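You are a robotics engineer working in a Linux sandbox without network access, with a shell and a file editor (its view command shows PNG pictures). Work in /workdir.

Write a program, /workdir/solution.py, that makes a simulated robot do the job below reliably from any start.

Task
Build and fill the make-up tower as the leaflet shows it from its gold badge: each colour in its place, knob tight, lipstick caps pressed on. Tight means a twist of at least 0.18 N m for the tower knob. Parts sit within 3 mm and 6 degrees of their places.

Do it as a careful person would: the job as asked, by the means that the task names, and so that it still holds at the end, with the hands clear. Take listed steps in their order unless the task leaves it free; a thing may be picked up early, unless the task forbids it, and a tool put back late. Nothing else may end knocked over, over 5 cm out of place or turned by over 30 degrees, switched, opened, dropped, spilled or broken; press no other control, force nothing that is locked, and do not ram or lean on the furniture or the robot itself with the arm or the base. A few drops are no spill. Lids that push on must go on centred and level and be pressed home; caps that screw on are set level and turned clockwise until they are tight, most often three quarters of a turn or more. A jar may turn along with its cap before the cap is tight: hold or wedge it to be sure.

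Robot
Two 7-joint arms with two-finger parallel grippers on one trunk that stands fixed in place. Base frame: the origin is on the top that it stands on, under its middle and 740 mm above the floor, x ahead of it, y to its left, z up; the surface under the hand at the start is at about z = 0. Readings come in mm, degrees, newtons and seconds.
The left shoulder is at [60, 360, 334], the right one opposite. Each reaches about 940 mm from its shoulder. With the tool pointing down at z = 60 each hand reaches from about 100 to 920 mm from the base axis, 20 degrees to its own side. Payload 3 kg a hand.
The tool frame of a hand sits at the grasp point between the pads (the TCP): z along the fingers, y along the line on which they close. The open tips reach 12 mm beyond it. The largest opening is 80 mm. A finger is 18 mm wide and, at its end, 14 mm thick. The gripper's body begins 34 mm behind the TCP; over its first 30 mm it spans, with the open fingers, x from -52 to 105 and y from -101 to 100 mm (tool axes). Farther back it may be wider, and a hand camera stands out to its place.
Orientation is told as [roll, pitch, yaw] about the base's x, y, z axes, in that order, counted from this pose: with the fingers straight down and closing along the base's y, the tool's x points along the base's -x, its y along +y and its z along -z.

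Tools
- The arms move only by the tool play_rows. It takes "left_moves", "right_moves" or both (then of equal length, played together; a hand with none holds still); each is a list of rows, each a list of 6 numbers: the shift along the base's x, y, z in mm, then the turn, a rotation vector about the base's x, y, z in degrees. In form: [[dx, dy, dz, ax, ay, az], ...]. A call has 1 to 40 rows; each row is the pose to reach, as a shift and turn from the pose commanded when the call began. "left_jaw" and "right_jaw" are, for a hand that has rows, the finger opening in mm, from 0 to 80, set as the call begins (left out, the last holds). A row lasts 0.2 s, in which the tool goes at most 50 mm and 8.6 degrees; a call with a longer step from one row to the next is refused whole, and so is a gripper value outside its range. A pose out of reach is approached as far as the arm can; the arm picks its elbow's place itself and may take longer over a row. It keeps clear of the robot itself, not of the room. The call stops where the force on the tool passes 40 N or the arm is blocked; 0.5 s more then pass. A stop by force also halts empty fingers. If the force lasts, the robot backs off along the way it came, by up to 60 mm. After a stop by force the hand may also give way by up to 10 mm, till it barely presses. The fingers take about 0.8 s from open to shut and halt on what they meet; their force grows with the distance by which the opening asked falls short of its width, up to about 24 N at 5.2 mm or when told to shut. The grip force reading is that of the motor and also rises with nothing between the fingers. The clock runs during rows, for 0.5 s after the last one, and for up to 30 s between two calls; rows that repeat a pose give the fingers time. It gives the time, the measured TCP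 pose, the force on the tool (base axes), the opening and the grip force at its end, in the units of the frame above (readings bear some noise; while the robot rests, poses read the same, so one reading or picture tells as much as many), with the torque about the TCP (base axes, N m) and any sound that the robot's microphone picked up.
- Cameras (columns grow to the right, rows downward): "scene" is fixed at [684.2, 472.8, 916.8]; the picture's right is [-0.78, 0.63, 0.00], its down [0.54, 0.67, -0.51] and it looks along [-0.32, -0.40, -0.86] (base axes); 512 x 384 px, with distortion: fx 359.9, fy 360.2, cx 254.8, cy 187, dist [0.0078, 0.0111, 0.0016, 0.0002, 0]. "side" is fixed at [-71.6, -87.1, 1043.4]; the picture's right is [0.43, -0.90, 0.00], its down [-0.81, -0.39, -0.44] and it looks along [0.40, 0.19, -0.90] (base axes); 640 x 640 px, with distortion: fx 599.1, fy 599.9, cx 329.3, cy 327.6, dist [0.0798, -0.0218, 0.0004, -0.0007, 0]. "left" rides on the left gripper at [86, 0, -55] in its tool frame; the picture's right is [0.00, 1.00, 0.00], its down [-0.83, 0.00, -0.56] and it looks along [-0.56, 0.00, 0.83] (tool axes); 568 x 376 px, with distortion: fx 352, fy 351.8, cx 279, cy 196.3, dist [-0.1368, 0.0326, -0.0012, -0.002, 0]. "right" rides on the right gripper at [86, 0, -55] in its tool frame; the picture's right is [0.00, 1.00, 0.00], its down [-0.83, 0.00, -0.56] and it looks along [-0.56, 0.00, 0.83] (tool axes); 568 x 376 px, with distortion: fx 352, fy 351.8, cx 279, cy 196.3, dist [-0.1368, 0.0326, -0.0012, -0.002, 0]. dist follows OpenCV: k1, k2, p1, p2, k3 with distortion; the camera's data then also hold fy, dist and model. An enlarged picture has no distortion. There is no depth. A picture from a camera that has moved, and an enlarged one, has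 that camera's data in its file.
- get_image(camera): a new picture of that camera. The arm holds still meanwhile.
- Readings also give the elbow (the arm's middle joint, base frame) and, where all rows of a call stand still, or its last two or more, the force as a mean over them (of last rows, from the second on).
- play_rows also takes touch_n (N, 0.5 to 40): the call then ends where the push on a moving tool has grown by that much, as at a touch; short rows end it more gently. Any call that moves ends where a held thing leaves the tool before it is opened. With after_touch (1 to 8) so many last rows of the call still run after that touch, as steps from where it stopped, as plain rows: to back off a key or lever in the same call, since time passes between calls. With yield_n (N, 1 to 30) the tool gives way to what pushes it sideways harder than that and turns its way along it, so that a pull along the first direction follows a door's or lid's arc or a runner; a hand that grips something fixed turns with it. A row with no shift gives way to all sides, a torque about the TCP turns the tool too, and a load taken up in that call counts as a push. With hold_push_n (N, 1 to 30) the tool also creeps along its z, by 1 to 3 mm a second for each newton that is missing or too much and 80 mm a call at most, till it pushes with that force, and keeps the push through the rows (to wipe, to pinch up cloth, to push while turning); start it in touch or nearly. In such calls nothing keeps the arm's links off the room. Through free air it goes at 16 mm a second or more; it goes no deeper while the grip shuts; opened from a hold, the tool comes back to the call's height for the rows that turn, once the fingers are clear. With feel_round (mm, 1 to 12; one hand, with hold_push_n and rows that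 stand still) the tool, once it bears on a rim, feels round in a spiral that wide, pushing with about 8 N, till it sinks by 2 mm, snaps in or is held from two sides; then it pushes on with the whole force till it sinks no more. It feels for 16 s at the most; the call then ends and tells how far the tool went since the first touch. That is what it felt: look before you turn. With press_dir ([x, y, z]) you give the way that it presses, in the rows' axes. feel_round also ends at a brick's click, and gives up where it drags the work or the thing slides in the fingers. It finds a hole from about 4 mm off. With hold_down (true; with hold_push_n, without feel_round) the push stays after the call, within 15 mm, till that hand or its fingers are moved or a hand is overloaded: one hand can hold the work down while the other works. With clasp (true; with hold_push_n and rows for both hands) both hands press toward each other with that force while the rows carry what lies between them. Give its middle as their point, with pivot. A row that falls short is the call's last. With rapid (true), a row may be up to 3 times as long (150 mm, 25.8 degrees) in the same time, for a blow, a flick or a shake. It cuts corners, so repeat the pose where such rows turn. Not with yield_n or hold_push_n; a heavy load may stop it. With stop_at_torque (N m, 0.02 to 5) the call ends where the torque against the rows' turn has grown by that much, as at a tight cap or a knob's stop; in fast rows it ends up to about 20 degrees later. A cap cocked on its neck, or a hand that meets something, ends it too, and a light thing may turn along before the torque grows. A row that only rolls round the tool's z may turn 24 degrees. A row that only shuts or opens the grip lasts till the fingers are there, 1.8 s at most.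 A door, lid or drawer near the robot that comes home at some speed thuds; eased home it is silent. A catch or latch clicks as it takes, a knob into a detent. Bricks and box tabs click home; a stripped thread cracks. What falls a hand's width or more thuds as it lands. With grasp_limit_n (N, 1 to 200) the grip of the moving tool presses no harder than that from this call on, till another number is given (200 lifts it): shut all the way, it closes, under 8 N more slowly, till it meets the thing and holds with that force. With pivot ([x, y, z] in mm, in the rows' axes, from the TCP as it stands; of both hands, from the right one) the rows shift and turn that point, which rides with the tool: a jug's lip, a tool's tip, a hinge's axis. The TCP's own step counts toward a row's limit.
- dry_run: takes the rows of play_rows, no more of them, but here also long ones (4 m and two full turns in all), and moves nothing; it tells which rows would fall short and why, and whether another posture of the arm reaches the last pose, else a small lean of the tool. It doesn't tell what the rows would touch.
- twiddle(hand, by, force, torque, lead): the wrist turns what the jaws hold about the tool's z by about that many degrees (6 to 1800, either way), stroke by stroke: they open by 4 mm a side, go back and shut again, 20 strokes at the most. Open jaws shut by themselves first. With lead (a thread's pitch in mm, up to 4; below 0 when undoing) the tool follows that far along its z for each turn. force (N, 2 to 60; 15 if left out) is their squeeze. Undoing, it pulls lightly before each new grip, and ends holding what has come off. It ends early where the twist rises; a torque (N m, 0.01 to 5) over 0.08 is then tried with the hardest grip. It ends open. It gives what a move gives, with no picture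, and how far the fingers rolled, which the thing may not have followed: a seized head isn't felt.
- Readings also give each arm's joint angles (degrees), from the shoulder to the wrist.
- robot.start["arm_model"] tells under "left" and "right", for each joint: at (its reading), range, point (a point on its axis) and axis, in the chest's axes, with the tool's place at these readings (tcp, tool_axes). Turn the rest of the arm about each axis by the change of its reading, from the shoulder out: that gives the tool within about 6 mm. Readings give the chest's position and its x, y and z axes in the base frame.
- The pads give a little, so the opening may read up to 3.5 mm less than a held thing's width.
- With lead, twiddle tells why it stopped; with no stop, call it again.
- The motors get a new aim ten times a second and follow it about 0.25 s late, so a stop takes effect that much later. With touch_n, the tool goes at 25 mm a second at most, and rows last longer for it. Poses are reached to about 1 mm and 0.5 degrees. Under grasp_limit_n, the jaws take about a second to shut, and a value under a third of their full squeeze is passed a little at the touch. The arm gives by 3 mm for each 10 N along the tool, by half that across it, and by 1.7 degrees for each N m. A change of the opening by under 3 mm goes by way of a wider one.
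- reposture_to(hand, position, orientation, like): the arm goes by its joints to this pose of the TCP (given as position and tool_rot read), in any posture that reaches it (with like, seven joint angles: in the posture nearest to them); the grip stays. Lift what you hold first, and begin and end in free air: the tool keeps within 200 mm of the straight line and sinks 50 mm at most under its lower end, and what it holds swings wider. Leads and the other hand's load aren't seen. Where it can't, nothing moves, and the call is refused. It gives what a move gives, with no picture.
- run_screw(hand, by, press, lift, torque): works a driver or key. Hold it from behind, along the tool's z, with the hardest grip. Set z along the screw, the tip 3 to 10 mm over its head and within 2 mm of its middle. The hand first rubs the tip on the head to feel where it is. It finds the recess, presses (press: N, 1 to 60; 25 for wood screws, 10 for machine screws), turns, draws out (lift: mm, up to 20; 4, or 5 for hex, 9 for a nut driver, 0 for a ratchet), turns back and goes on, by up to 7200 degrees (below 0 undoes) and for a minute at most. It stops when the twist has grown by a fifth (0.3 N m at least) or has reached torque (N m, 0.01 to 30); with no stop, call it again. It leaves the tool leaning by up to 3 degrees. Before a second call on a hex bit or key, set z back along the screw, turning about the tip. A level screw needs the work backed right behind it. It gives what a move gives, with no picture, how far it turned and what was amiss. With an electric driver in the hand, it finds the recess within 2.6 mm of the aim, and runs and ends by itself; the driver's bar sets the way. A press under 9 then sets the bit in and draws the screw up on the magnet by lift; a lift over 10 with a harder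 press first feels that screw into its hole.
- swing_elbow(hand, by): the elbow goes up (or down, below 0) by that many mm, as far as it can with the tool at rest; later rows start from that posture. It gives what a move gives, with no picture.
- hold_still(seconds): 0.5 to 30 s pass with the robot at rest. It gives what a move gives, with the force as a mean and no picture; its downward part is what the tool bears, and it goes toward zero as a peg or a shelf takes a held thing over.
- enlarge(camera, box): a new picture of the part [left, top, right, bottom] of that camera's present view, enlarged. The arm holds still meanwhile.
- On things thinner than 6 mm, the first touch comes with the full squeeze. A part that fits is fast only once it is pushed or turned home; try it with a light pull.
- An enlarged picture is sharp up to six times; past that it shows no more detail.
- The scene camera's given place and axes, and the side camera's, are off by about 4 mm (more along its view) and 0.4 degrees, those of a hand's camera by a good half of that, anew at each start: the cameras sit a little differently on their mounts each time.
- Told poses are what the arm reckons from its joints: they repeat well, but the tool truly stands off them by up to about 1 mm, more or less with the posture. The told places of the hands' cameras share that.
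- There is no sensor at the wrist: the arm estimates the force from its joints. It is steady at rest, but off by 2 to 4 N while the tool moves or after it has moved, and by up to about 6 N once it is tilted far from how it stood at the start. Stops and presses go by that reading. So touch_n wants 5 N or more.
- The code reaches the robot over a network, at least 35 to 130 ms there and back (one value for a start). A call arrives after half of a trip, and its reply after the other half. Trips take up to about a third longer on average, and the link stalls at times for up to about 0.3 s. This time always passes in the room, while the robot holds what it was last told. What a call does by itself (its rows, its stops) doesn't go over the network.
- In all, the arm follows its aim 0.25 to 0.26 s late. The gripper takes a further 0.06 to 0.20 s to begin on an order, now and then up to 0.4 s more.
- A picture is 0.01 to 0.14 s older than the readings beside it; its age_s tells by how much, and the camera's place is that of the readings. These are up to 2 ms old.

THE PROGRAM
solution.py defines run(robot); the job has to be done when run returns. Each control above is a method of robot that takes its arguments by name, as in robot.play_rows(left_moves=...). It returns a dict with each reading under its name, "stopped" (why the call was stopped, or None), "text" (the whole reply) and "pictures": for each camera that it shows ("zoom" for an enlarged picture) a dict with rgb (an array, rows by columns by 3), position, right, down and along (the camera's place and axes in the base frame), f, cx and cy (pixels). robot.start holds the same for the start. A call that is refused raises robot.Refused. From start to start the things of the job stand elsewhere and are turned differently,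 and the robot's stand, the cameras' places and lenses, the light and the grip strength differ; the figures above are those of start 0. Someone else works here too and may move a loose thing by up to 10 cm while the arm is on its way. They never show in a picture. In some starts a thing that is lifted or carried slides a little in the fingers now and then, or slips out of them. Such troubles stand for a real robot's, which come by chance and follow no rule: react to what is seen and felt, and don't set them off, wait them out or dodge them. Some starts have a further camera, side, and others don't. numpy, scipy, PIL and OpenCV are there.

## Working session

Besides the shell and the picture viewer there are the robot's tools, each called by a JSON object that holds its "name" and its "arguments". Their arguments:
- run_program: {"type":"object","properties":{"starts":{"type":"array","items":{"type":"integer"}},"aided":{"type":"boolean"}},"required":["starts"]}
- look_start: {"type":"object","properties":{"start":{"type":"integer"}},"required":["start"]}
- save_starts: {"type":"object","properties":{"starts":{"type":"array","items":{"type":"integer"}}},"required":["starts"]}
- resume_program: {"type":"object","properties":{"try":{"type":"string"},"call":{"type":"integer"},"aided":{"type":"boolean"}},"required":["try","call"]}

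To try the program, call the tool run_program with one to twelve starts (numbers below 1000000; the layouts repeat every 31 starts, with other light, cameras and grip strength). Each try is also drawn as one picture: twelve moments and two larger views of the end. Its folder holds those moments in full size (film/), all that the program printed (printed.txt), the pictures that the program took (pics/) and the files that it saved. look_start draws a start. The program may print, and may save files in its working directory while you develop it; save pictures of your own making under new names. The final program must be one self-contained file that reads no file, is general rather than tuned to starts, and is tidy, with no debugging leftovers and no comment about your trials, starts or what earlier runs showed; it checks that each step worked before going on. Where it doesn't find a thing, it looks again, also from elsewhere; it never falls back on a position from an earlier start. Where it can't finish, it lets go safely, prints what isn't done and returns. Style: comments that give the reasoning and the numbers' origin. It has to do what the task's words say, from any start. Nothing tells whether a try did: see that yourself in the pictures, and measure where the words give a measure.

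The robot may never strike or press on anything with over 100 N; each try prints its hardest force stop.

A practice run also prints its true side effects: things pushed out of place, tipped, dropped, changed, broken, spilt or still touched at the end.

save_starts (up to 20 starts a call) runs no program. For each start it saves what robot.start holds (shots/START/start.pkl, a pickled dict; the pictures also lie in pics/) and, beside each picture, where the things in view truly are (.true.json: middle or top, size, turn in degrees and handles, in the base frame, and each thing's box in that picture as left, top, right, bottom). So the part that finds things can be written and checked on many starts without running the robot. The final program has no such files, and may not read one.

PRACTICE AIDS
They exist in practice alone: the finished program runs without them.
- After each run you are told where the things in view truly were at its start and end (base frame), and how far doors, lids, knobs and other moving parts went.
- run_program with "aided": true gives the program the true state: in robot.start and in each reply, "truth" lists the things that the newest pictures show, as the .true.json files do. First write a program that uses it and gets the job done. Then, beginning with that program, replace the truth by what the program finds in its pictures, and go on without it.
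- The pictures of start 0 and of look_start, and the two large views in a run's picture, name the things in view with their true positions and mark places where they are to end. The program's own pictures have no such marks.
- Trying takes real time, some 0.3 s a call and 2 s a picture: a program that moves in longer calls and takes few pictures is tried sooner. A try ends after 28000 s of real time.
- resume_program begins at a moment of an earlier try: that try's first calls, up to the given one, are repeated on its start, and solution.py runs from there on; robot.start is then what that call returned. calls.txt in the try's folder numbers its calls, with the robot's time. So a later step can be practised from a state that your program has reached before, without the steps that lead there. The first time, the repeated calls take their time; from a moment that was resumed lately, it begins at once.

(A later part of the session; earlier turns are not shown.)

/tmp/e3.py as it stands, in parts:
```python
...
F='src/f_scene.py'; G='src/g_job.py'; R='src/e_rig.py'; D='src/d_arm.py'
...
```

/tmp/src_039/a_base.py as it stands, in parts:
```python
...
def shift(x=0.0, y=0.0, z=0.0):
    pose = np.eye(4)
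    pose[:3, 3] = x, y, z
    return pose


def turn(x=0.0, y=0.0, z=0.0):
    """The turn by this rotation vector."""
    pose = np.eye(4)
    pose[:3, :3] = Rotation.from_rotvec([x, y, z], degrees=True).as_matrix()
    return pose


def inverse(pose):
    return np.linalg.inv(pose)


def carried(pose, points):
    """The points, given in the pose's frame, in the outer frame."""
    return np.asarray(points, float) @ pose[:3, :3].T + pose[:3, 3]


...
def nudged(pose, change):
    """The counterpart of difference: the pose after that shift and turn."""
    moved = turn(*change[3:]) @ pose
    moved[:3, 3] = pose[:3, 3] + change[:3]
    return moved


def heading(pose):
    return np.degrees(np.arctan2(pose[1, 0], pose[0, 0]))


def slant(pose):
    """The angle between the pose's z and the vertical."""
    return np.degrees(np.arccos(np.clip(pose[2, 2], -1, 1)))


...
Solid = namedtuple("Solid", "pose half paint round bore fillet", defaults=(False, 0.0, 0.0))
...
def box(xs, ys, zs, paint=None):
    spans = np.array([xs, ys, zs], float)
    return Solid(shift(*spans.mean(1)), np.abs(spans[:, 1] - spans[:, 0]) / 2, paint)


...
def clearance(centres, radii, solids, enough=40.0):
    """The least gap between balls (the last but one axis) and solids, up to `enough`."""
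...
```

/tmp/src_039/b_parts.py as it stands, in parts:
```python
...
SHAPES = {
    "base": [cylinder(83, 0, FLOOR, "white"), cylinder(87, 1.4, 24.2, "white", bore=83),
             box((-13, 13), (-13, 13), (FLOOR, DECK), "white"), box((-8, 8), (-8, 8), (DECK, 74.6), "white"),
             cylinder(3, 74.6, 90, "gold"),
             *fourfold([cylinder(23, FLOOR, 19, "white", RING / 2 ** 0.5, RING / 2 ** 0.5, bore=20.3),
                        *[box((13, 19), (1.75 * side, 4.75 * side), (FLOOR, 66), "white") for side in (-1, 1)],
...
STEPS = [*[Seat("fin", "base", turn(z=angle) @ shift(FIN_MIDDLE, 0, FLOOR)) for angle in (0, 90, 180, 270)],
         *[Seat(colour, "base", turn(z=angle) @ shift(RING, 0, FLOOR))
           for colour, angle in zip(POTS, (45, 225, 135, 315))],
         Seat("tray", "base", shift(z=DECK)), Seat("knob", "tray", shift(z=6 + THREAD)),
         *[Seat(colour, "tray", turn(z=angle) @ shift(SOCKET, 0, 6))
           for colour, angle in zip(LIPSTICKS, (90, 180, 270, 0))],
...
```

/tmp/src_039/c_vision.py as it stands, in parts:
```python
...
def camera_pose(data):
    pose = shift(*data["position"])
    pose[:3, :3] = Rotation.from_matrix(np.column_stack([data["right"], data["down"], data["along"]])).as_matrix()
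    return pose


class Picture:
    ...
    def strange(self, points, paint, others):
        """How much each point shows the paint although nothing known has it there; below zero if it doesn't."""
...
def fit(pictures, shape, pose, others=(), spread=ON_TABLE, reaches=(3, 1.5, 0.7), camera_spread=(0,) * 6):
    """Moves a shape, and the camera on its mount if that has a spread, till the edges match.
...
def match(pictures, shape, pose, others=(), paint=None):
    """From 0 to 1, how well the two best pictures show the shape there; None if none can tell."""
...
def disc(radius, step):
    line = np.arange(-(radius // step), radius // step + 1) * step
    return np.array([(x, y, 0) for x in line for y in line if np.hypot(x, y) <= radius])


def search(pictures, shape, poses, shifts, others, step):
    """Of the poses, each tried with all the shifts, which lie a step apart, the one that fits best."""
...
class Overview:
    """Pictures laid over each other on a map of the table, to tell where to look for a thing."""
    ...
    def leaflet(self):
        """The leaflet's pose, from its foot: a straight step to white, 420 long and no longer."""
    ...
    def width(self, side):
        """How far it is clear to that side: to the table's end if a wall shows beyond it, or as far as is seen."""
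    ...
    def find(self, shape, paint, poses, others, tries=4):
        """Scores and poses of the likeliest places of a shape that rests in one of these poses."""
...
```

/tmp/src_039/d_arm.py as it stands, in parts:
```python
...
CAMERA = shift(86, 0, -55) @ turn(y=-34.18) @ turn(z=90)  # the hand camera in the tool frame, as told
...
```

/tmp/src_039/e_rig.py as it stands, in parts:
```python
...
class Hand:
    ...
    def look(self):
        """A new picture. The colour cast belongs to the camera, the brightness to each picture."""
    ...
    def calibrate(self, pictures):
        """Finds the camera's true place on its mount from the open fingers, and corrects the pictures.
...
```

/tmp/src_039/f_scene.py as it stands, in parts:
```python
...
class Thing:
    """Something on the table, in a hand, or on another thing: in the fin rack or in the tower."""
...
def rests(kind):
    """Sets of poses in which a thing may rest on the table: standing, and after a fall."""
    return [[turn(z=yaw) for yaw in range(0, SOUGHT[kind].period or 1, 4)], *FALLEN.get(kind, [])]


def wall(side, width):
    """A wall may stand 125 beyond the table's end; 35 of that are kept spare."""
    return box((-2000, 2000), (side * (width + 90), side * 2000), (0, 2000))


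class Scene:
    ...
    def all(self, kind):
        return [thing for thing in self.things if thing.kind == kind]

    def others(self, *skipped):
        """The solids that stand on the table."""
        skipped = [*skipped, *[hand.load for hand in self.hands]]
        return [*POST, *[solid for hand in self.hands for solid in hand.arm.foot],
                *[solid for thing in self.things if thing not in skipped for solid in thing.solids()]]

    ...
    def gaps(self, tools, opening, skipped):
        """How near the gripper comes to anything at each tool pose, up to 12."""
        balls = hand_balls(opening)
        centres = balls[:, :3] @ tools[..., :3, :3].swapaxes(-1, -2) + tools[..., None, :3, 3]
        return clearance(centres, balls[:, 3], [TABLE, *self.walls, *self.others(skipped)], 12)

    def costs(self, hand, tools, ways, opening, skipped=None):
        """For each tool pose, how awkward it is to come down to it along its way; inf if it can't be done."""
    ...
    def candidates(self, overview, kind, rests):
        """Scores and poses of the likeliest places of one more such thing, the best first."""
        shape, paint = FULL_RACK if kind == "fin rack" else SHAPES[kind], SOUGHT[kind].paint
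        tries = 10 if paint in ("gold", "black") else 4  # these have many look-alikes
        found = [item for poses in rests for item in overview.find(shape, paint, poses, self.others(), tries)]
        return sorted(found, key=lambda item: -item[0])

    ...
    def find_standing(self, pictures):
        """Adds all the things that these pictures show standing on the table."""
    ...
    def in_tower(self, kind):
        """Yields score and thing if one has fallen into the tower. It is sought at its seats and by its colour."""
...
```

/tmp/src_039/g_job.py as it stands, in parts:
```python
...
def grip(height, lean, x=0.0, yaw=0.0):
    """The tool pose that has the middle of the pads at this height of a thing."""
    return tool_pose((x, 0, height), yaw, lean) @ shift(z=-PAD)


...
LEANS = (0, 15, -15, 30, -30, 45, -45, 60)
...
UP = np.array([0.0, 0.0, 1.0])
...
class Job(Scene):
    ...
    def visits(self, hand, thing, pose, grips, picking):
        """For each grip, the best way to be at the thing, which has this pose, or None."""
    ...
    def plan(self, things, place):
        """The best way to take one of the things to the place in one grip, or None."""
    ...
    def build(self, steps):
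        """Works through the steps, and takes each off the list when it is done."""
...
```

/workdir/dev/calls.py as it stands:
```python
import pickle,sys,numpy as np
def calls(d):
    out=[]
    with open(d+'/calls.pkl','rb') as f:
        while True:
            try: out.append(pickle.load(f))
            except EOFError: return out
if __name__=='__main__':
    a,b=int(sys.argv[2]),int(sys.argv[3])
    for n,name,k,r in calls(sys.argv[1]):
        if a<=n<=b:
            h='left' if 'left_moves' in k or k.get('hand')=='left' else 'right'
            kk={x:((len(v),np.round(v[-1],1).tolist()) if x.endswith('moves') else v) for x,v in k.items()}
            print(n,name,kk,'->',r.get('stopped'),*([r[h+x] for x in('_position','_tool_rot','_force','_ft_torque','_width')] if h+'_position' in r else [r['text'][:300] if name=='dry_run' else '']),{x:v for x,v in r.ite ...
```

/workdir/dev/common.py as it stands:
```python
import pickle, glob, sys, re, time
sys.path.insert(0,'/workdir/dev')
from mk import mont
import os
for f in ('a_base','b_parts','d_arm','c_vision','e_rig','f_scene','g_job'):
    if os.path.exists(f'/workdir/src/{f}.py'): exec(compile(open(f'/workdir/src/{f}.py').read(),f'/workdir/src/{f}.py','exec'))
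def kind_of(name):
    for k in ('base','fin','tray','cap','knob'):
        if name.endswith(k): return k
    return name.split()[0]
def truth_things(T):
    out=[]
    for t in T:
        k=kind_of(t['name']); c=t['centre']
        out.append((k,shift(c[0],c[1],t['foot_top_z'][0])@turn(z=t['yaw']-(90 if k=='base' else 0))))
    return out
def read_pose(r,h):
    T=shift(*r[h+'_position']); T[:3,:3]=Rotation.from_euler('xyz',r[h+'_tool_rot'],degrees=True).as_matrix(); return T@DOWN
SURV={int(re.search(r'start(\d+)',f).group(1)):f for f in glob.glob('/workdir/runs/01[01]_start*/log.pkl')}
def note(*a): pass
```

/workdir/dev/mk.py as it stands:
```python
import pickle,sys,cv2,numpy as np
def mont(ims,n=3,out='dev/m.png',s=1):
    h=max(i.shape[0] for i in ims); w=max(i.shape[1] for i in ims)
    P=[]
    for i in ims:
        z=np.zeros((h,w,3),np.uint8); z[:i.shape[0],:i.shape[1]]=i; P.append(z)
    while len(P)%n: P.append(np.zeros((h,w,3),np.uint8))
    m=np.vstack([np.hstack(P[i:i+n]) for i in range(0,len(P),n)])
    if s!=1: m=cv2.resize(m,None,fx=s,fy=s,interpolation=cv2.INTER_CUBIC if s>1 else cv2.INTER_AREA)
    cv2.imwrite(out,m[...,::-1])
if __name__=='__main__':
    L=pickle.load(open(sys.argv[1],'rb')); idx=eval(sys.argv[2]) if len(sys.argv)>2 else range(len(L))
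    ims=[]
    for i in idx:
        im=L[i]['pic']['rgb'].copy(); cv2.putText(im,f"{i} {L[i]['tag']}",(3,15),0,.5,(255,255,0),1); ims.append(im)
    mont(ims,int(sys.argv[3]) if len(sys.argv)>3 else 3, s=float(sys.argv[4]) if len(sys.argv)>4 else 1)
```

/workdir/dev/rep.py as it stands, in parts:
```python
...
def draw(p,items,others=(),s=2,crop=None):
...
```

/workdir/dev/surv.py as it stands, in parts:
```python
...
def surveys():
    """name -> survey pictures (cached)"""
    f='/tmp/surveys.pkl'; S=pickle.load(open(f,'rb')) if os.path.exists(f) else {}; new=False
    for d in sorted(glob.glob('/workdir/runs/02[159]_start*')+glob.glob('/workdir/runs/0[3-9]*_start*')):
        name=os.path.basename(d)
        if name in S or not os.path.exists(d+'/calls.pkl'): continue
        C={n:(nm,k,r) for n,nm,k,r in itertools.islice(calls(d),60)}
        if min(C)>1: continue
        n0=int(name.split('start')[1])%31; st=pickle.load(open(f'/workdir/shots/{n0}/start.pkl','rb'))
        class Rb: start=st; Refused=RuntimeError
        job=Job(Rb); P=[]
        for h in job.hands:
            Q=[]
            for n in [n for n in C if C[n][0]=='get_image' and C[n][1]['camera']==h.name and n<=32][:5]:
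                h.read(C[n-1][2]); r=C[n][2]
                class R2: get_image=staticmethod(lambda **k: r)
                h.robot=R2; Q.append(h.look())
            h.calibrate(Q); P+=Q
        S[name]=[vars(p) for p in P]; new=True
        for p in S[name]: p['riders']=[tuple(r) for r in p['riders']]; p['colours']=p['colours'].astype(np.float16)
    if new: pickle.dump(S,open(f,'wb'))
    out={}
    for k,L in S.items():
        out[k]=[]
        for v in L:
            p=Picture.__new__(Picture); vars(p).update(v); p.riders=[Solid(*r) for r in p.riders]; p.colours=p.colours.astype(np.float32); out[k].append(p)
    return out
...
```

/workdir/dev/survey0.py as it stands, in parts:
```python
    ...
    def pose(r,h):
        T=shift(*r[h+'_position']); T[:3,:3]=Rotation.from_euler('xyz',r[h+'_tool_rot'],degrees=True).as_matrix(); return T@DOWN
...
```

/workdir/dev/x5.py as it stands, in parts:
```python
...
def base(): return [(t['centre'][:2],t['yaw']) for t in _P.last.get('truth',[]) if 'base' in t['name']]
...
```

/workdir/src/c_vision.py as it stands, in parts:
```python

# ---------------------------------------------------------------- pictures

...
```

View /tmp/m204.png

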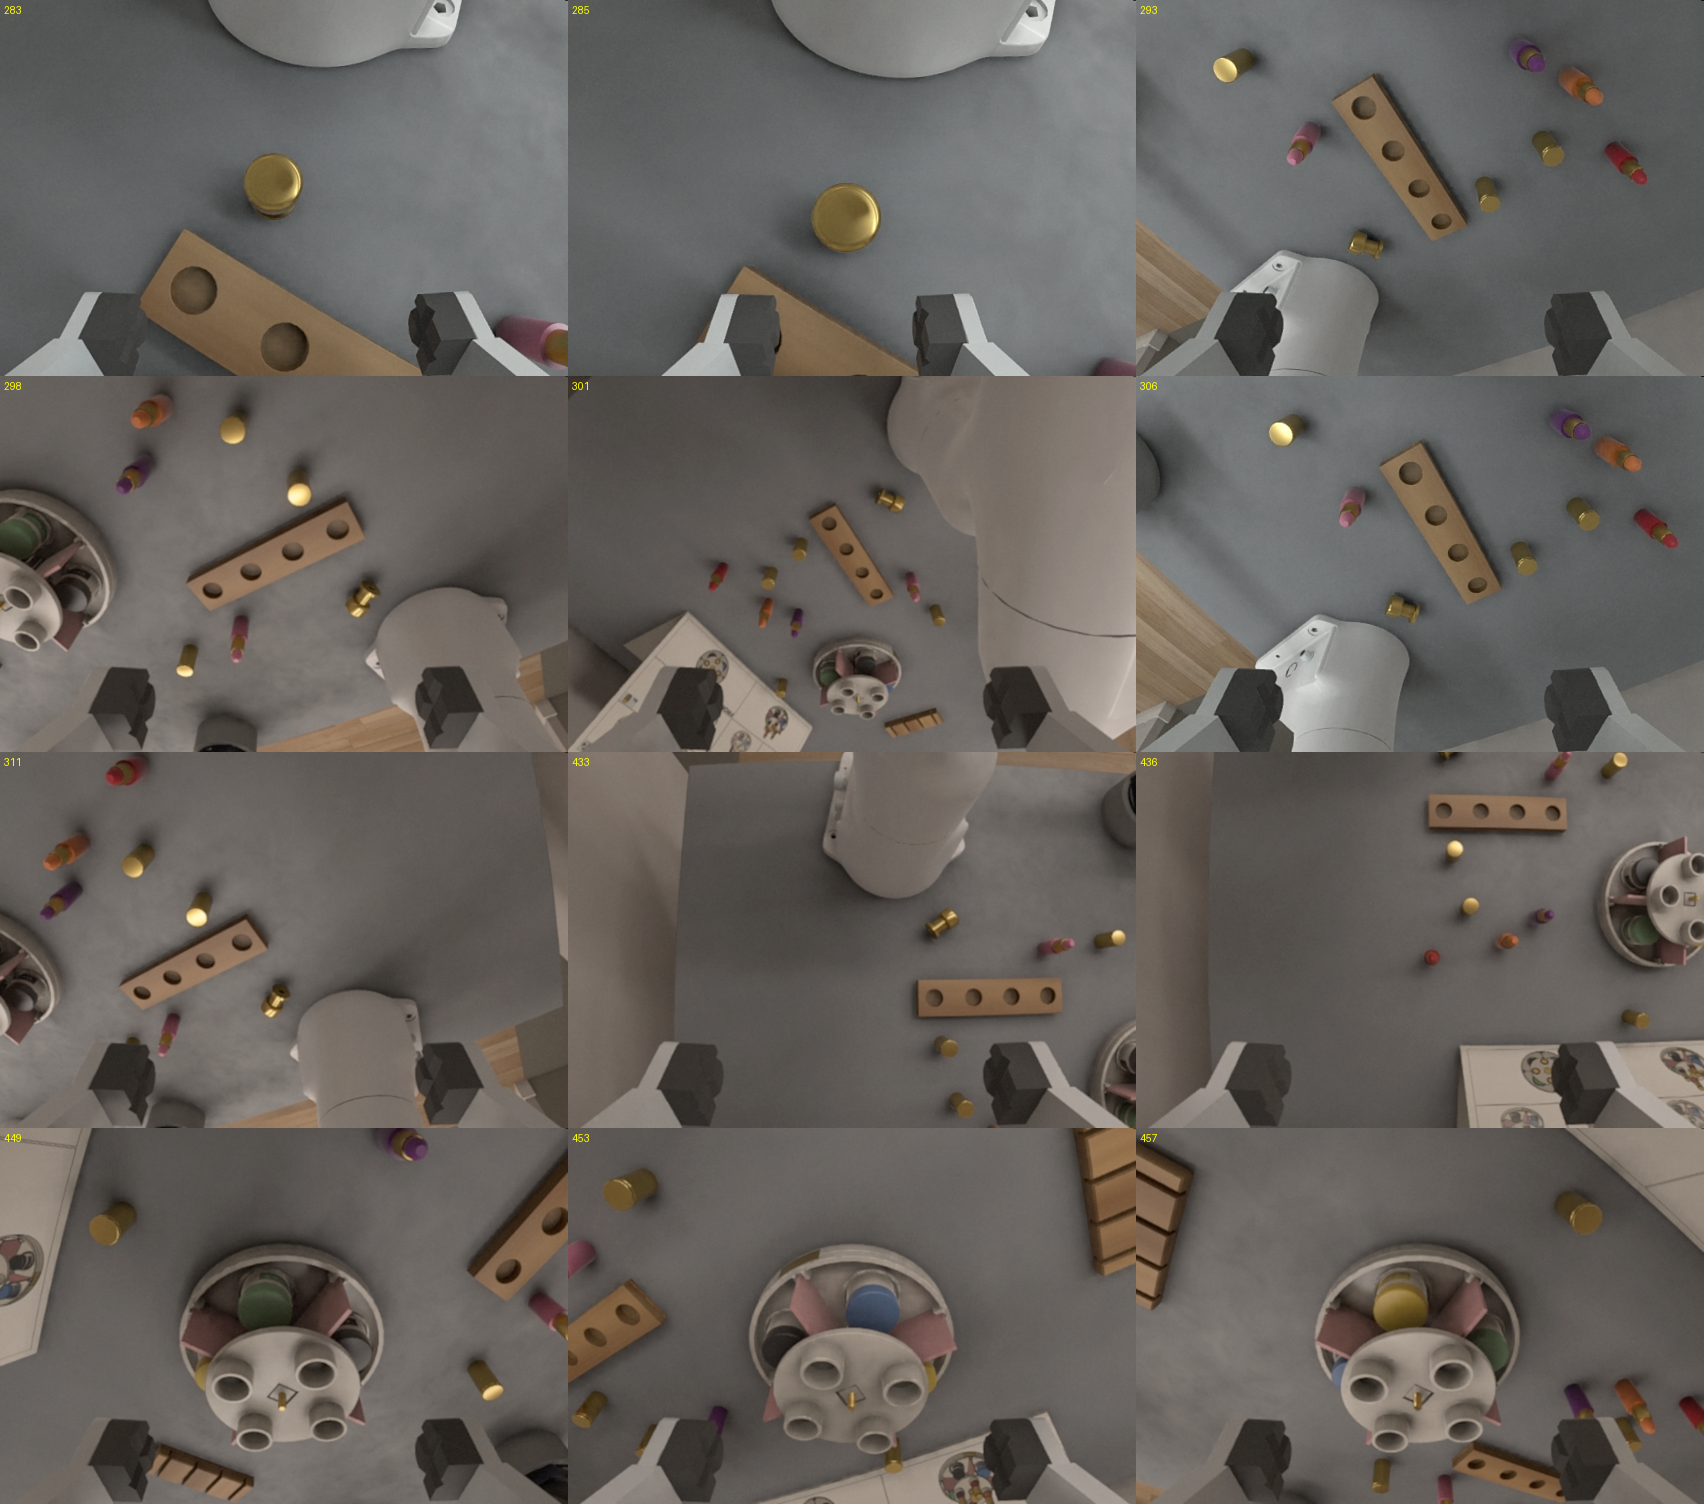

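View /tmp/m201.png

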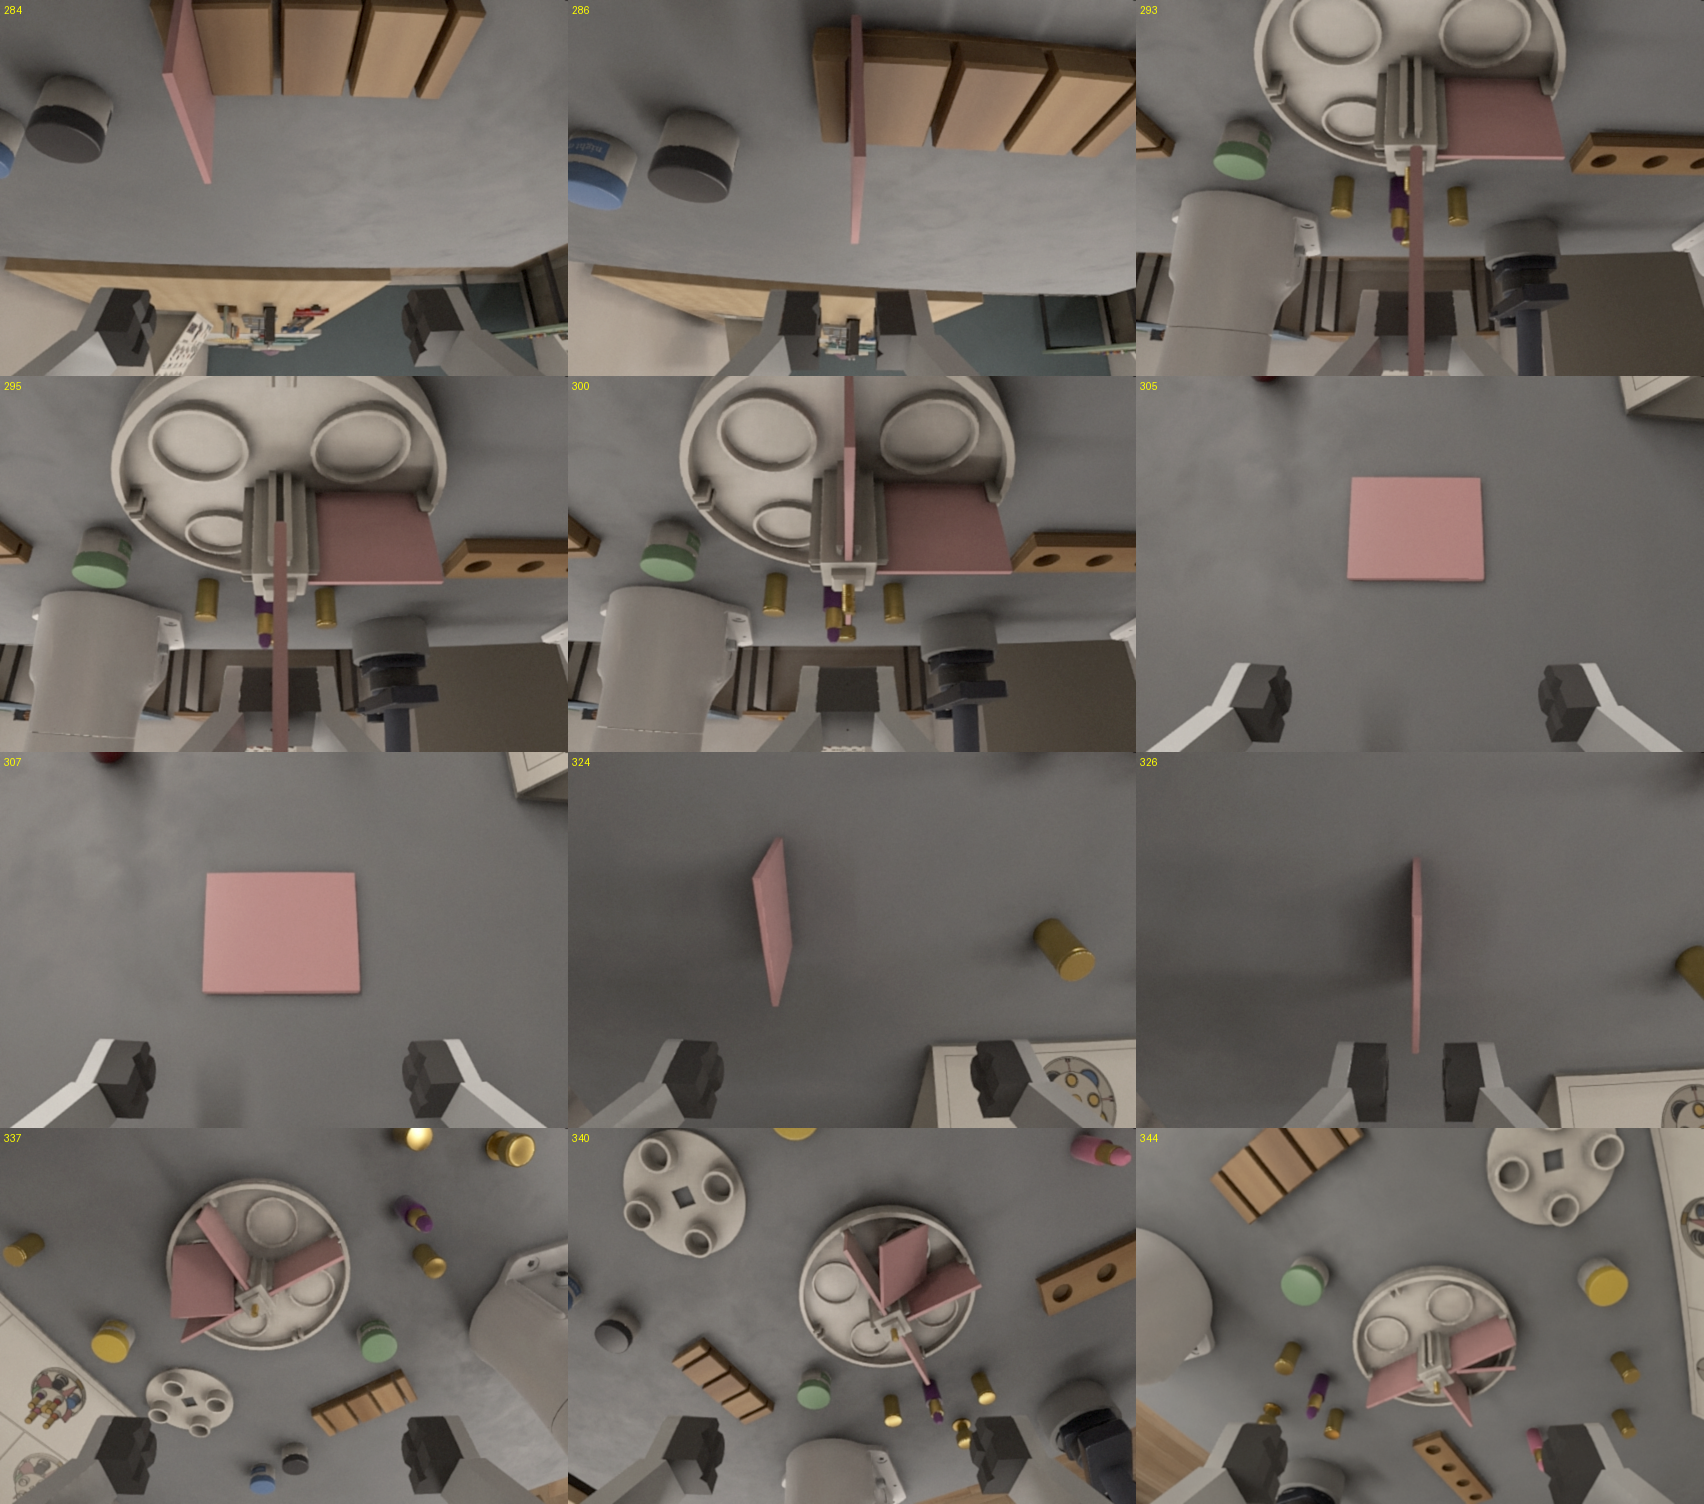

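```bash
cd /workdir/dev; export OMP_NUM_THREADS=1; cat mkstate.py | head -40; cat > fin.py <<'E'
from common import *
import json
from PIL import Image
class Fin:
    """Pictures of a run of the final build."""
    def __init__(s,name):
        s.d='/workdir/runs/'+name; n0=int(name.split('start')[1])%31
        s.st=pickle.load(open(f'/workdir/shots/{n0}/start.pkl','rb'))
        class Rb: start=s.st; Refused=RuntimeError
        s.job=Job(Rb); s.files={int(os.path.basename(f).split('_')[0]):f for f in glob.glob(s.d+'/pics/*.png') if not os.path.basename(f).startswith('000')}
        s.P=[]
        for h in s.job.hands:
            Q=[s.pic(n) for n in sorted(s.files) if s.files[n].endswith(h.name+'.png') and n<=35][:5]
            h.calibrate(Q); s.P+=Q
    def pic(s,n,width=80):
        f=s.files[n]; data=json.load(open(f[:-4]+'.json')); data['rgb']=np.array(Image.open(f).convert('RGB'))
        h=s.job.hands['right' in f[-10:]]; h.pose=camera_pose(data)@inverse(CAMERA); h.width=width
        class Rb: get_image=staticmethod(lambda **k: {'pictures':{h.name:data}})
        h.robot=Rb; p=h.look(); p.rgb=data['rgb']; p.n=n; return p
    def survey(s):
        job=s.job; ov=Overview(s.P); job.things=[Thing('leaflet',ov.leaflet())]
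        job.walls=[wall(side,ov.width(side)) for side in(-1,1)]+[box((job.things[0].pose[0,3]+145,2000),(-2000,2000),(0,2000))]
        job.base=Thing('base',ov.find(SHAPES['base'][:2],'white',[np.eye(4)],job.others(),3)[0][1]); job.things.append(job.base); job.find_standing(s.P)
def save(job,done,st,path,n):
    d=dict(n=n,start={k:v for k,v in st.items() if k not in('pictures','text','truth')},done=done,walls=[tuple(w) for w in job.walls],
           things=[dict(kind=t.kind,pose=t.pose,on=job.things.index(t.on) if t.on else None,fixed=t.seated,tries=t.tries) for t in job.things],
           hands=[{k:v for k,v in vars(h).items() if k in('mount','greys','offsets')} for h in job.hands])
    pickle.dump(d,open(path,'wb'))
def load(path):
    d=pickle.load(open(path,'rb'))
    class Rb: start=d['start']; Refused=RuntimeError
    job=Job(Rb); job.things=[Thing(t['kind'],t['pose']) for t in d['things']]
    for x,t in zip(job.things,d['things']): x.on=None if t['on'] is None else job.things[t['on']]; x.seated=t['fixed']
    job.base=job.all('base')[0]; job.walls=[Solid(*w) for w in d['walls']]
    return job
def show(p): return '<%.1f %.1f %.1f|%.0f s%.0f>'%(*p[:3,3],heading(p),slant(p))
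E
cat > t76.py <<'E'
from fin import *
which=sys.argv[1]; F=Fin('039_start'+which); F.survey(); job=F.job
def seat(k):
    s=STEPS[k]; a,=job.all(s.anchor); t=[t for t in job.all(s.kind) if not t.seated][0]; t.pose,t.on,t.seated=a.pose@s.offset,a,True
if which=='204':
    job.base.pose=shift(383,-11)@turn(z=-182)
    for k in range(9): seat(k)
    job.things.remove(job.all('knob')[0])
    P=[F.pic(n) for n in (293,298,301,306,311)]
    f=job.candidates(Overview(P),'knob',rests('knob')); print([(round(s,2),show(p)) for s,p in f[:4]])
    job.things.append(Thing('knob',f[0][1])); print(f[0][1].round(2)); save(job,9,F.st,'/tmp/s204.pkl',0)
else:
    job.base.pose=shift(300,150)@turn(z=-180)
    for k in (0,1,2): seat(k)
    job.things.remove([t for t in job.all('fin') if not t.seated][0])
    job.views_round=lambda *a: iter([F.pic(n) for n in (349,352,355)])
    (sc,t),=job.in_tower('fin'); print(sc,show(t.pose)); print(t.pose.round(2), carried(t.pose,[0,0,27.5])); job.things.append(t); save(job,3,F.st,'/tmp/s201.pkl',0)
print([(t.kind,show(t.pose)) for t in job.things])
E
(python3 t76.py 201 > /tmp/a201.txt 2>&1 &); python3 t76.py 204; sleep 20; cat /tmp/a201.txt
```

```text
# python3 dev/mkstate.py RUN n  -> /tmp/state.pkl with fresh calibration
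import sys; sys.path.insert(0,'/workdir/dev')
from rep import *
R=Run(sys.argv[1]); n=int(sys.argv[2]); job=R.job(n); d=R.state(n)
for h,v in zip(job.hands,d['hands']):
    h.read(R.C[max(i for i in R.C if i<=n and 'left_position' in R.C[i][2])][2])
    v.clear(); v.update({k:x for k,x in vars(h).items() if k not in('robot','arm','resting')})
    print(h.name,difference(np.eye(4),h.mount).round(2))
pickle.dump(d,open('/workdir/dev/state.pkl','wb'))
for t in d['things']: print(t['kind'],t['pose'][:3,3].round(1),t['seated'])
[(np.float64(0.71), '<175.6 -317.5 12.8|-143 s90>'), (np.float64(0.28), '<163.7 -297.5 36.0|0 s180>'), (np.float64(0.23), '<164.0 -297.1 0.0|0 s0>'), (np.float64(0.14), '<-100.8 -473.9 12.8|91 s90>')]
[[  -0.8     0.     -0.6   175.6 ]
 [  -0.6    -0.      0.8  -317.48]
 [   0.      1.      0.     12.8 ]
 [   0.      0.      0.      1.  ]]
[('leaflet', '<580.0 -80.0 0.0|0 s0>'), ('base', '<383.0 -11.0 0.0|178 s0>'), ('tray', '<383.0 -11.0 70.0|178 s0>'), ('fin rack', '<361.1 230.1 0.0|87 s0>'), ('fin', '<335.0 -9.3 14.0|178 s0>'), ('fin', '<381.3 -59.0 14.0|-92 s0>'), ('fin', '<431.0 -12.7 14.0|-2 s0>'), ('fin', '<384.7 37.0 14.0|88 s0>'), ('wooden rack', '<257.5 -239.1 0.0|90 s0>'), ('yellow', '<421.9 25.3 14.0|43 s0>'), ('green', '<419.3 -49.9 14.0|-47 s0>'), ('blue', '<346.7 27.9 14.0|133 s0>'), ('red', '<453.7 -331.7 0.0|1 s0>'), ('orange', '<433.3 -235.2 0.0|0 s0>'), ('pink', '<195.8 -159.6 0.0|0 s0>'), ('purple', '<401.2 -188.4 0.0|0 s0>'), ('cap', '<186.0 -73.0 0.0|1 s0>'), ('cap', '<316.7 -302.7 0.0|1 s0>'), ('cap', '<389.2 -283.0 0.0|1 s0>'), ('cap', '<542.2 -47.7 0.0|0 s0>'), ('black', '<344.1 -47.3 14.0|-137 s0>'), ('knob', '<175.6 -317.5 12.8|-143 s90>')]
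0.5563630430718133 <294.1 105.8 61.6|80 s154>
[[ 1.6000e-01  9.1000e-01  3.8000e-01  2.9414e+02]
 [ 9.4000e-01 -2.5000e-01  2.1000e-01  1.0577e+02]
 [ 2.9000e-01  3.3000e-01 -9.0000e-01  6.1560e+01]
 [ 0.0000e+00  0.0000e+00  0.0000e+00  1.0000e+00]] [304.62971165 111.62803563  36.82317204]
[('leaflet', '<564.0 48.0 0.0|0 s0>'), ('base', '<300.0 150.0 0.0|-180 s0>'), ('tray', '<479.8 266.7 0.0|76 s0>'), ('fin rack', '<264.2 383.0 0.0|92 s0>'), ('fin', '<252.0 150.0 14.0|-180 s0>'), ('fin', '<300.0 102.0 14.0|-90 s0>'), ('fin', '<348.0 150.0 14.0|0 s0>'), ('wooden rack', '<210.6 -89.2 0.0|90 s0>'), ('yellow', '<483.3 138.8 0.0|-0 s0>'), ('green', '<230.9 284.0 0.0|1 s0>'), ('blue', '<481.2 453.8 0.0|1 s0>'), ('red', '<347.0 -129.9 0.0|0 s0>'), ('orange', '<140.0 -234.3 0.0|0 s0>'), ('pink', '<343.0 -66.7 0.0|0 s0>'), ('purple', '<150.2 163.7 0.0|0 s0>'), ('knob', '<53.7 153.5 0.0|0 s0>'), ('cap', '<482.6 10.1 0.0|1 s0>'), ('cap', '<150.3 218.1 0.0|1 s0>'), ('cap', '<462.6 -97.2 0.0|1 s0>'), ('cap', '<127.1 105.1 0.0|0 s0>'), ('black', '<411.8 431.8 0.0|0 s0>'), ('fin', '<294.1 105.8 61.6|80 s154>')]
```

```bash
cd /workdir/dev; export OMP_NUM_THREADS=1; cat > t77.py <<'E'
from fin import *
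job=load('/tmp/s204.pkl'); t=job.all('knob')[0]; mid=carried(t.pose,[0,0,18]); print(mid)
for h in job.hands:
  for op in (34,40,50):
    for lean in (0,15,-15,30,-30,45,60):
        yaws=np.arange(0,360,15); tools=np.array([shift(*mid[:2])@grip(12.8+ (3 if lean else 0),lean,0,y) for y in yaws])
        for sl in (0,1):
            ways=-tools[:,:3,2] if sl else np.tile(UP,(len(tools),1))
            c=job.costs(h,tools,ways,op,t); g=job.gaps(tools,op,t)
            if np.isfinite(c).any() or (op==34 and h.name=='left' and not sl): print(h.name,op,lean,sl,{int(y):round(float(x),1) for y,x in zip(yaws,c) if np.isfinite(x)},'free',yaws[g>.5])
E
python3 t77.py > /tmp/a77.txt 2>&1 &
cat > t78.py <<'E'
from fin import *
from rep import draw
F=Fin('039_start201'); job=load('/tmp/s201.pkl'); job.things.pop(); P=[F.pic(n) for n in (349,352,355)]; others=job.others(); shape=SHAPES['fin']; middle=shift(z=27.5)
best=[]
for lean in range(-50,51,10):
    p=shift(337,117,46)@turn(z=64)@turn(x=lean)@inverse(middle)
    p=search(P,shape,[nudged(p@middle,np.r_[0,0,0,0,0,y])@inverse(middle) for y in(-10,0,10)],np.vstack([disc(3,1.5)+[0,0,z] for z in(-2,0,2)]),others,2)
    p=fit(P,shape,p,others,(10,)*6)[0]; best.append((match(P,shape,p,others,'fin') or 0,p))
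sc,p=max(best,key=lambda x:x[0]); print(sc,show(p),carried(p,[0,0,27.5]),p.round(2)); pickle.dump(p,open('/tmp/p201.pkl','wb'))
t=Thing('fin',p,job.base); job.things.append(t)
print('plan',job.plan([t],job.base.pose@STEPS[3].offset) is not None)
for h in job.hands:
  for x in (0,20,-20):
    for z in (40,46):
        G=[grip(z,lean,x,0) for lean in LEANS]; print(h.name,x,z,[v and round(v.cost,1) for v in job.visits(h,t,p,G,True)])
job.things.pop()
points = carried(job.base.pose, np.vstack([disc(80, 4) + [0, 0, z] for z in range(24, 130, 4)]))
points = points[clearance(points[:, None], np.zeros(1), others, 10) > 4]
votes = sum(picture.strange(points, 'fin', others) for picture in P); print(points[np.argsort(-votes)[:8]],np.sort(-votes)[:8])
cv2.imwrite('/tmp/t78.png',np.hstack([draw(q,[(shape,p)],others,1) for q in P])[...,::-1])
E
python3 t78.py; wait; cat /tmp/a77.txt
```

```text
0.1218371372063288 <321.2 123.4 23.0|65 s47> [339.25160926 114.86238301  41.96813617] [[ 4.2000e-01 -6.3000e-01  6.6000e-01  3.2119e+02]
 [ 9.1000e-01  2.8000e-01 -3.1000e-01  1.2335e+02]
 [ 1.0000e-02  7.3000e-01  6.9000e-01  2.3050e+01]
 [ 0.0000e+00  0.0000e+00  0.0000e+00  1.0000e+00]]
plan False
left 0 40 [None, None, None, None, None, None, None, None]
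left 0 46 [None, None, None, None, None, None, None, None]
left 20 40 [None, None, None, None, None, None, None, None]
left 20 46 [None, None, None, None, None, None, None, None]
left -20 40 [None, None, None, None, None, None, None, None]
left -20 46 [None, None, None, None, None, None, None, None]
right 0 40 [None, None, None, None, None, None, None, None]
right 0 46 [None, None, None, None, None, None, None, None]
right 20 40 [None, None, None, None, None, None, None, None]
right 20 46 [None, None, None, None, None, None, None, None]
right -20 40 [None, None, None, None, None, None, None, None]
right -20 46 [None, None, None, None, None, None, None, None]
[[316. 126.  44.]
 [316. 126.  48.]
 [320. 126.  44.]
 [320. 122.  40.]
 [320. 126.  48.]
 [320. 118.  36.]
 [324. 126.  44.]
 [320. 114.  36.]] [-1.6959739 -1.6860664 -1.6765541 -1.6507952 -1.6384208 -1.6312802
 -1.6276543 -1.6082901]
[ 164.8883132  -303.01915723   12.8       ]
left 34 0 0 {} free [180 195 225 240]
left 34 15 0 {} free [75]
left 34 -15 0 {} free [165 180 195 210 225 240 255]
left 34 30 0 {} free [ 75 330 345]
left 34 -30 0 {} free [150 255]
left 34 45 0 {} free [ 30  45  60  75  90 330]
left 34 60 0 {} free []
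right 34 45 0 {45: 8.9, 60: 9.0, 75: 9.5} free [ 30  45  60  75  90 330]
right 34 45 1 {30: 5.7, 45: 4.5, 60: 4.6, 75: 4.8, 90: 5.6, 330: 6.1} free [ 30  45  60  75  90 330]
right 40 45 0 {45: 8.9, 60: 9.0, 75: 9.5} free [ 30  45  60  75  90 330]
right 40 45 1 {30: 5.7, 45: 4.5, 60: 4.6, 75: 4.8, 90: 5.6, 330: 6.1} free [ 30  45  60  75  90 330]
right 50 45 0 {45: 8.9, 60: 9.0, 75: 9.5} free [ 30  45  60  75  90 330]
right 50 45 1 {30: 5.7, 45: 4.5, 60: 4.6, 75: 4.8, 90: 5.6, 330: 6.1} free [ 30  45  60  75  90 330]
```

View /tmp/t78.png

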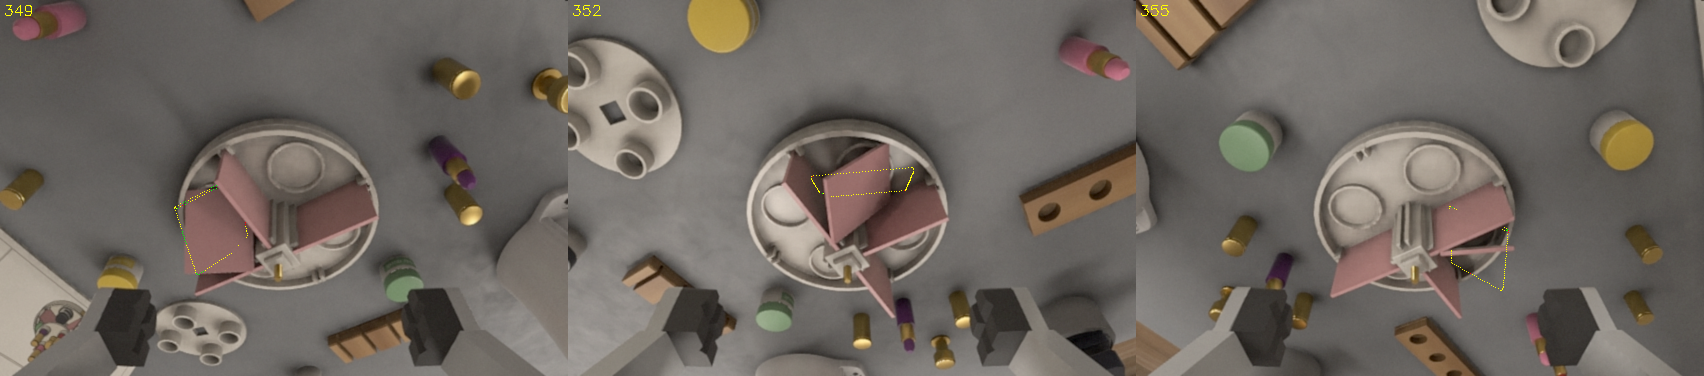

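```bash
cd /workdir/dev; export OMP_NUM_THREADS=1; cat > t79.py <<'E'
from fin import *
from rep import draw
F=Fin('039_start201'); job=load('/tmp/s201.pkl'); job.things.pop(); P=[F.pic(n) for n in (349,352,355)]; others=job.others(); shape=SHAPES['fin']; middle=shift(z=27.5)
t0=time.time()
from scipy.spatial import cKDTree
points = carried(job.base.pose, np.vstack([disc(100, 4) + [0, 0, z] for z in range(16, 130, 4)]))
room=clearance(points[:, None], np.zeros(1), others, 10)
votes = np.where(room>0,sum(picture.strange(points, 'fin', others) for picture in P),-1); print(len(points),time.time()-t0)
tree=cKDTree(points)
face=np.array([(x,0,z) for x in np.linspace(-31,31,5) for z in np.linspace(-24.5,24.5,4)])
spins=Rotation.random(600,random_state=0).as_matrix()
cent=points[np.argsort(-votes)[:600:6]]
S=np.array([votes[tree.query(cent[:,None]+face@R.T)[1]].mean(1) for R in spins]); print(time.time()-t0)
res=[]
for k in np.argsort(-S.max(1))[:8]:
    p=shift(*cent[S[k].argmax()]); p[:3,:3]=spins[k]
    for r,a in((6,10),(4,5),(2,3)):
        rng=np.random.default_rng(0); T=np.array([p]+[nudged(p,rng.normal(0,[r,r,r,a,a,a])) for _ in range(300)])
        sc=votes[tree.query(face@T[:,:3,:3].transpose(0,2,1)+T[:,None,:3,3])[1]].mean(1); p=T[sc.argmax()]
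    q=fit(P,shape,p@inverse(middle),others,(10,)*6,reaches=(8,5,3,1.5,.7))[0]
    m=match(P,shape,q,others,'fin') or 0; res.append((m,q)); print(round(S[k].max(),2),round(sc.max(),2),p[:3,3].round(),round(m,2),carried(q,[0,0,27.5]).round(1),show(q),q[:3,1].round(2))
print(time.time()-t0)
sc,p=max(res,key=lambda x:x[0]); print(p.round(2)); pickle.dump(p,open('/tmp/p201.pkl','wb'))
cv2.imwrite('/tmp/t78.png',np.hstack([draw(q,[(shape,p)],others,2,(150,80,420,320)) for q in P])[...,::-1])
E
python3 t79.py
```

```text
Traceback (most recent call last):
  File "/workdir/dev/t79.py", line 8, in <module>
    votes = np.where(room>0,sum(picture.strange(points, 'fin', others) for picture in P),-1); print(len(points),time.time()-t0)
                            ~~~^^^^^^^^^^^^^^^^^^^^^^^^^^^^^^^^^^^^^^^^^^^^^^^^^^^^^^^^^
  File "/workdir/dev/t79.py", line 8, in <genexpr>
    votes = np.where(room>0,sum(picture.strange(points, 'fin', others) for picture in P),-1); print(len(points),time.time()-t0)
                                ~~~~~~~~~~~~~~~^^^^^^^^^^^^^^^^^^^^^^^
  File "/workdir/src/c_vision.py", line 103, in strange
    seen = self.at(pixels[None], cv2.GaussianBlur(level.astype(np.float32), (0, 0), 4))[0]
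           ~~~~~~~^^^^^^^^^^^^^^^^^^^^^^^^^^^^^^^^^^^^^^^^^^^^^^^^^^^^^^^^^^^^^^^^^^^^^
  File "/workdir/src/c_vision.py", line 77, in at
    return cv2.remap(self.colours if image is None else image, pixels.astype(np.float32), None,
           ~~~~~~~~~^^^^^^^^^^^^^^^^^^^^^^^^^^^^^^^^^^^^^^^^^^^^^^^^^^^^^^^^^^^^^^^^^^^^^^^^^^^
                     cv2.INTER_LINEAR, borderMode=cv2.BORDER_REPLICATE)
                     ^^^^^^^^^^^^^^^^^^^^^^^^^^^^^^^^^^^^^^^^^^^^^^^^^^
cv2.error: OpenCV(4.12.0) /io/opencv/modules/imgproc/src/imgwarp.cpp:1713: error: (-215:Assertion failed) dst.cols < SHRT_MAX && dst.rows < SHRT_MAX && src.cols < SHRT_MAX && src.rows < SHRT_MAX in function 'remap'
```

View /tmp/t78.png

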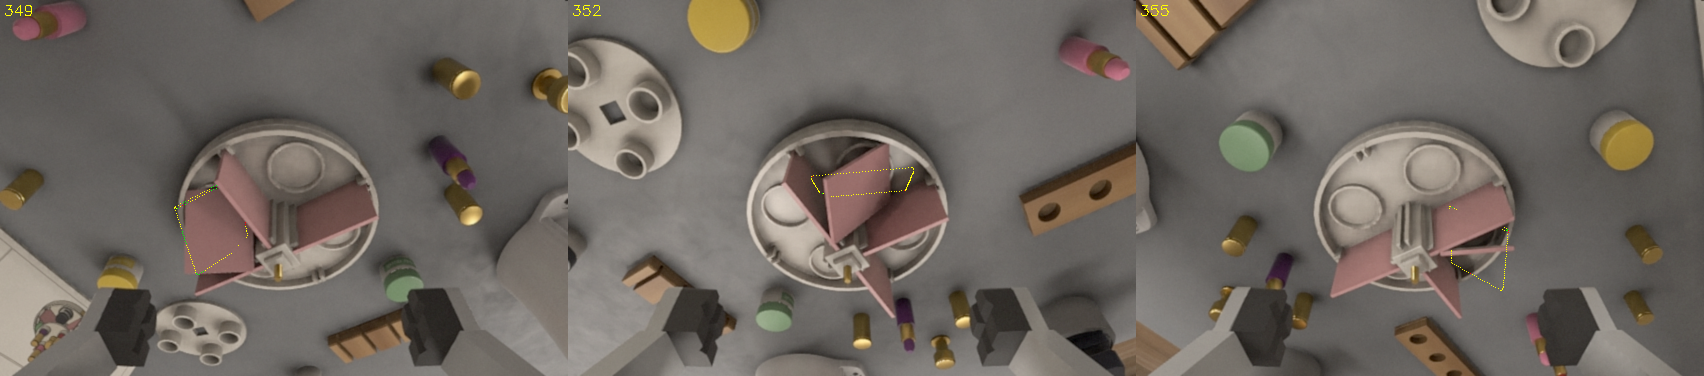

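```bash
cd /workdir && cmp solution.py /tmp/final_039.py && echo same && wc -l solution.py && python3 -m py_compile solution.py && echo ok && grep -n "open(\|pickle\|truth\|imwrite\|\.save" solution.py | head; ls
```

```text
same
2033 solution.py
ok
__pycache__
dev
pics
runs
shots
solution.py
src
start0
```

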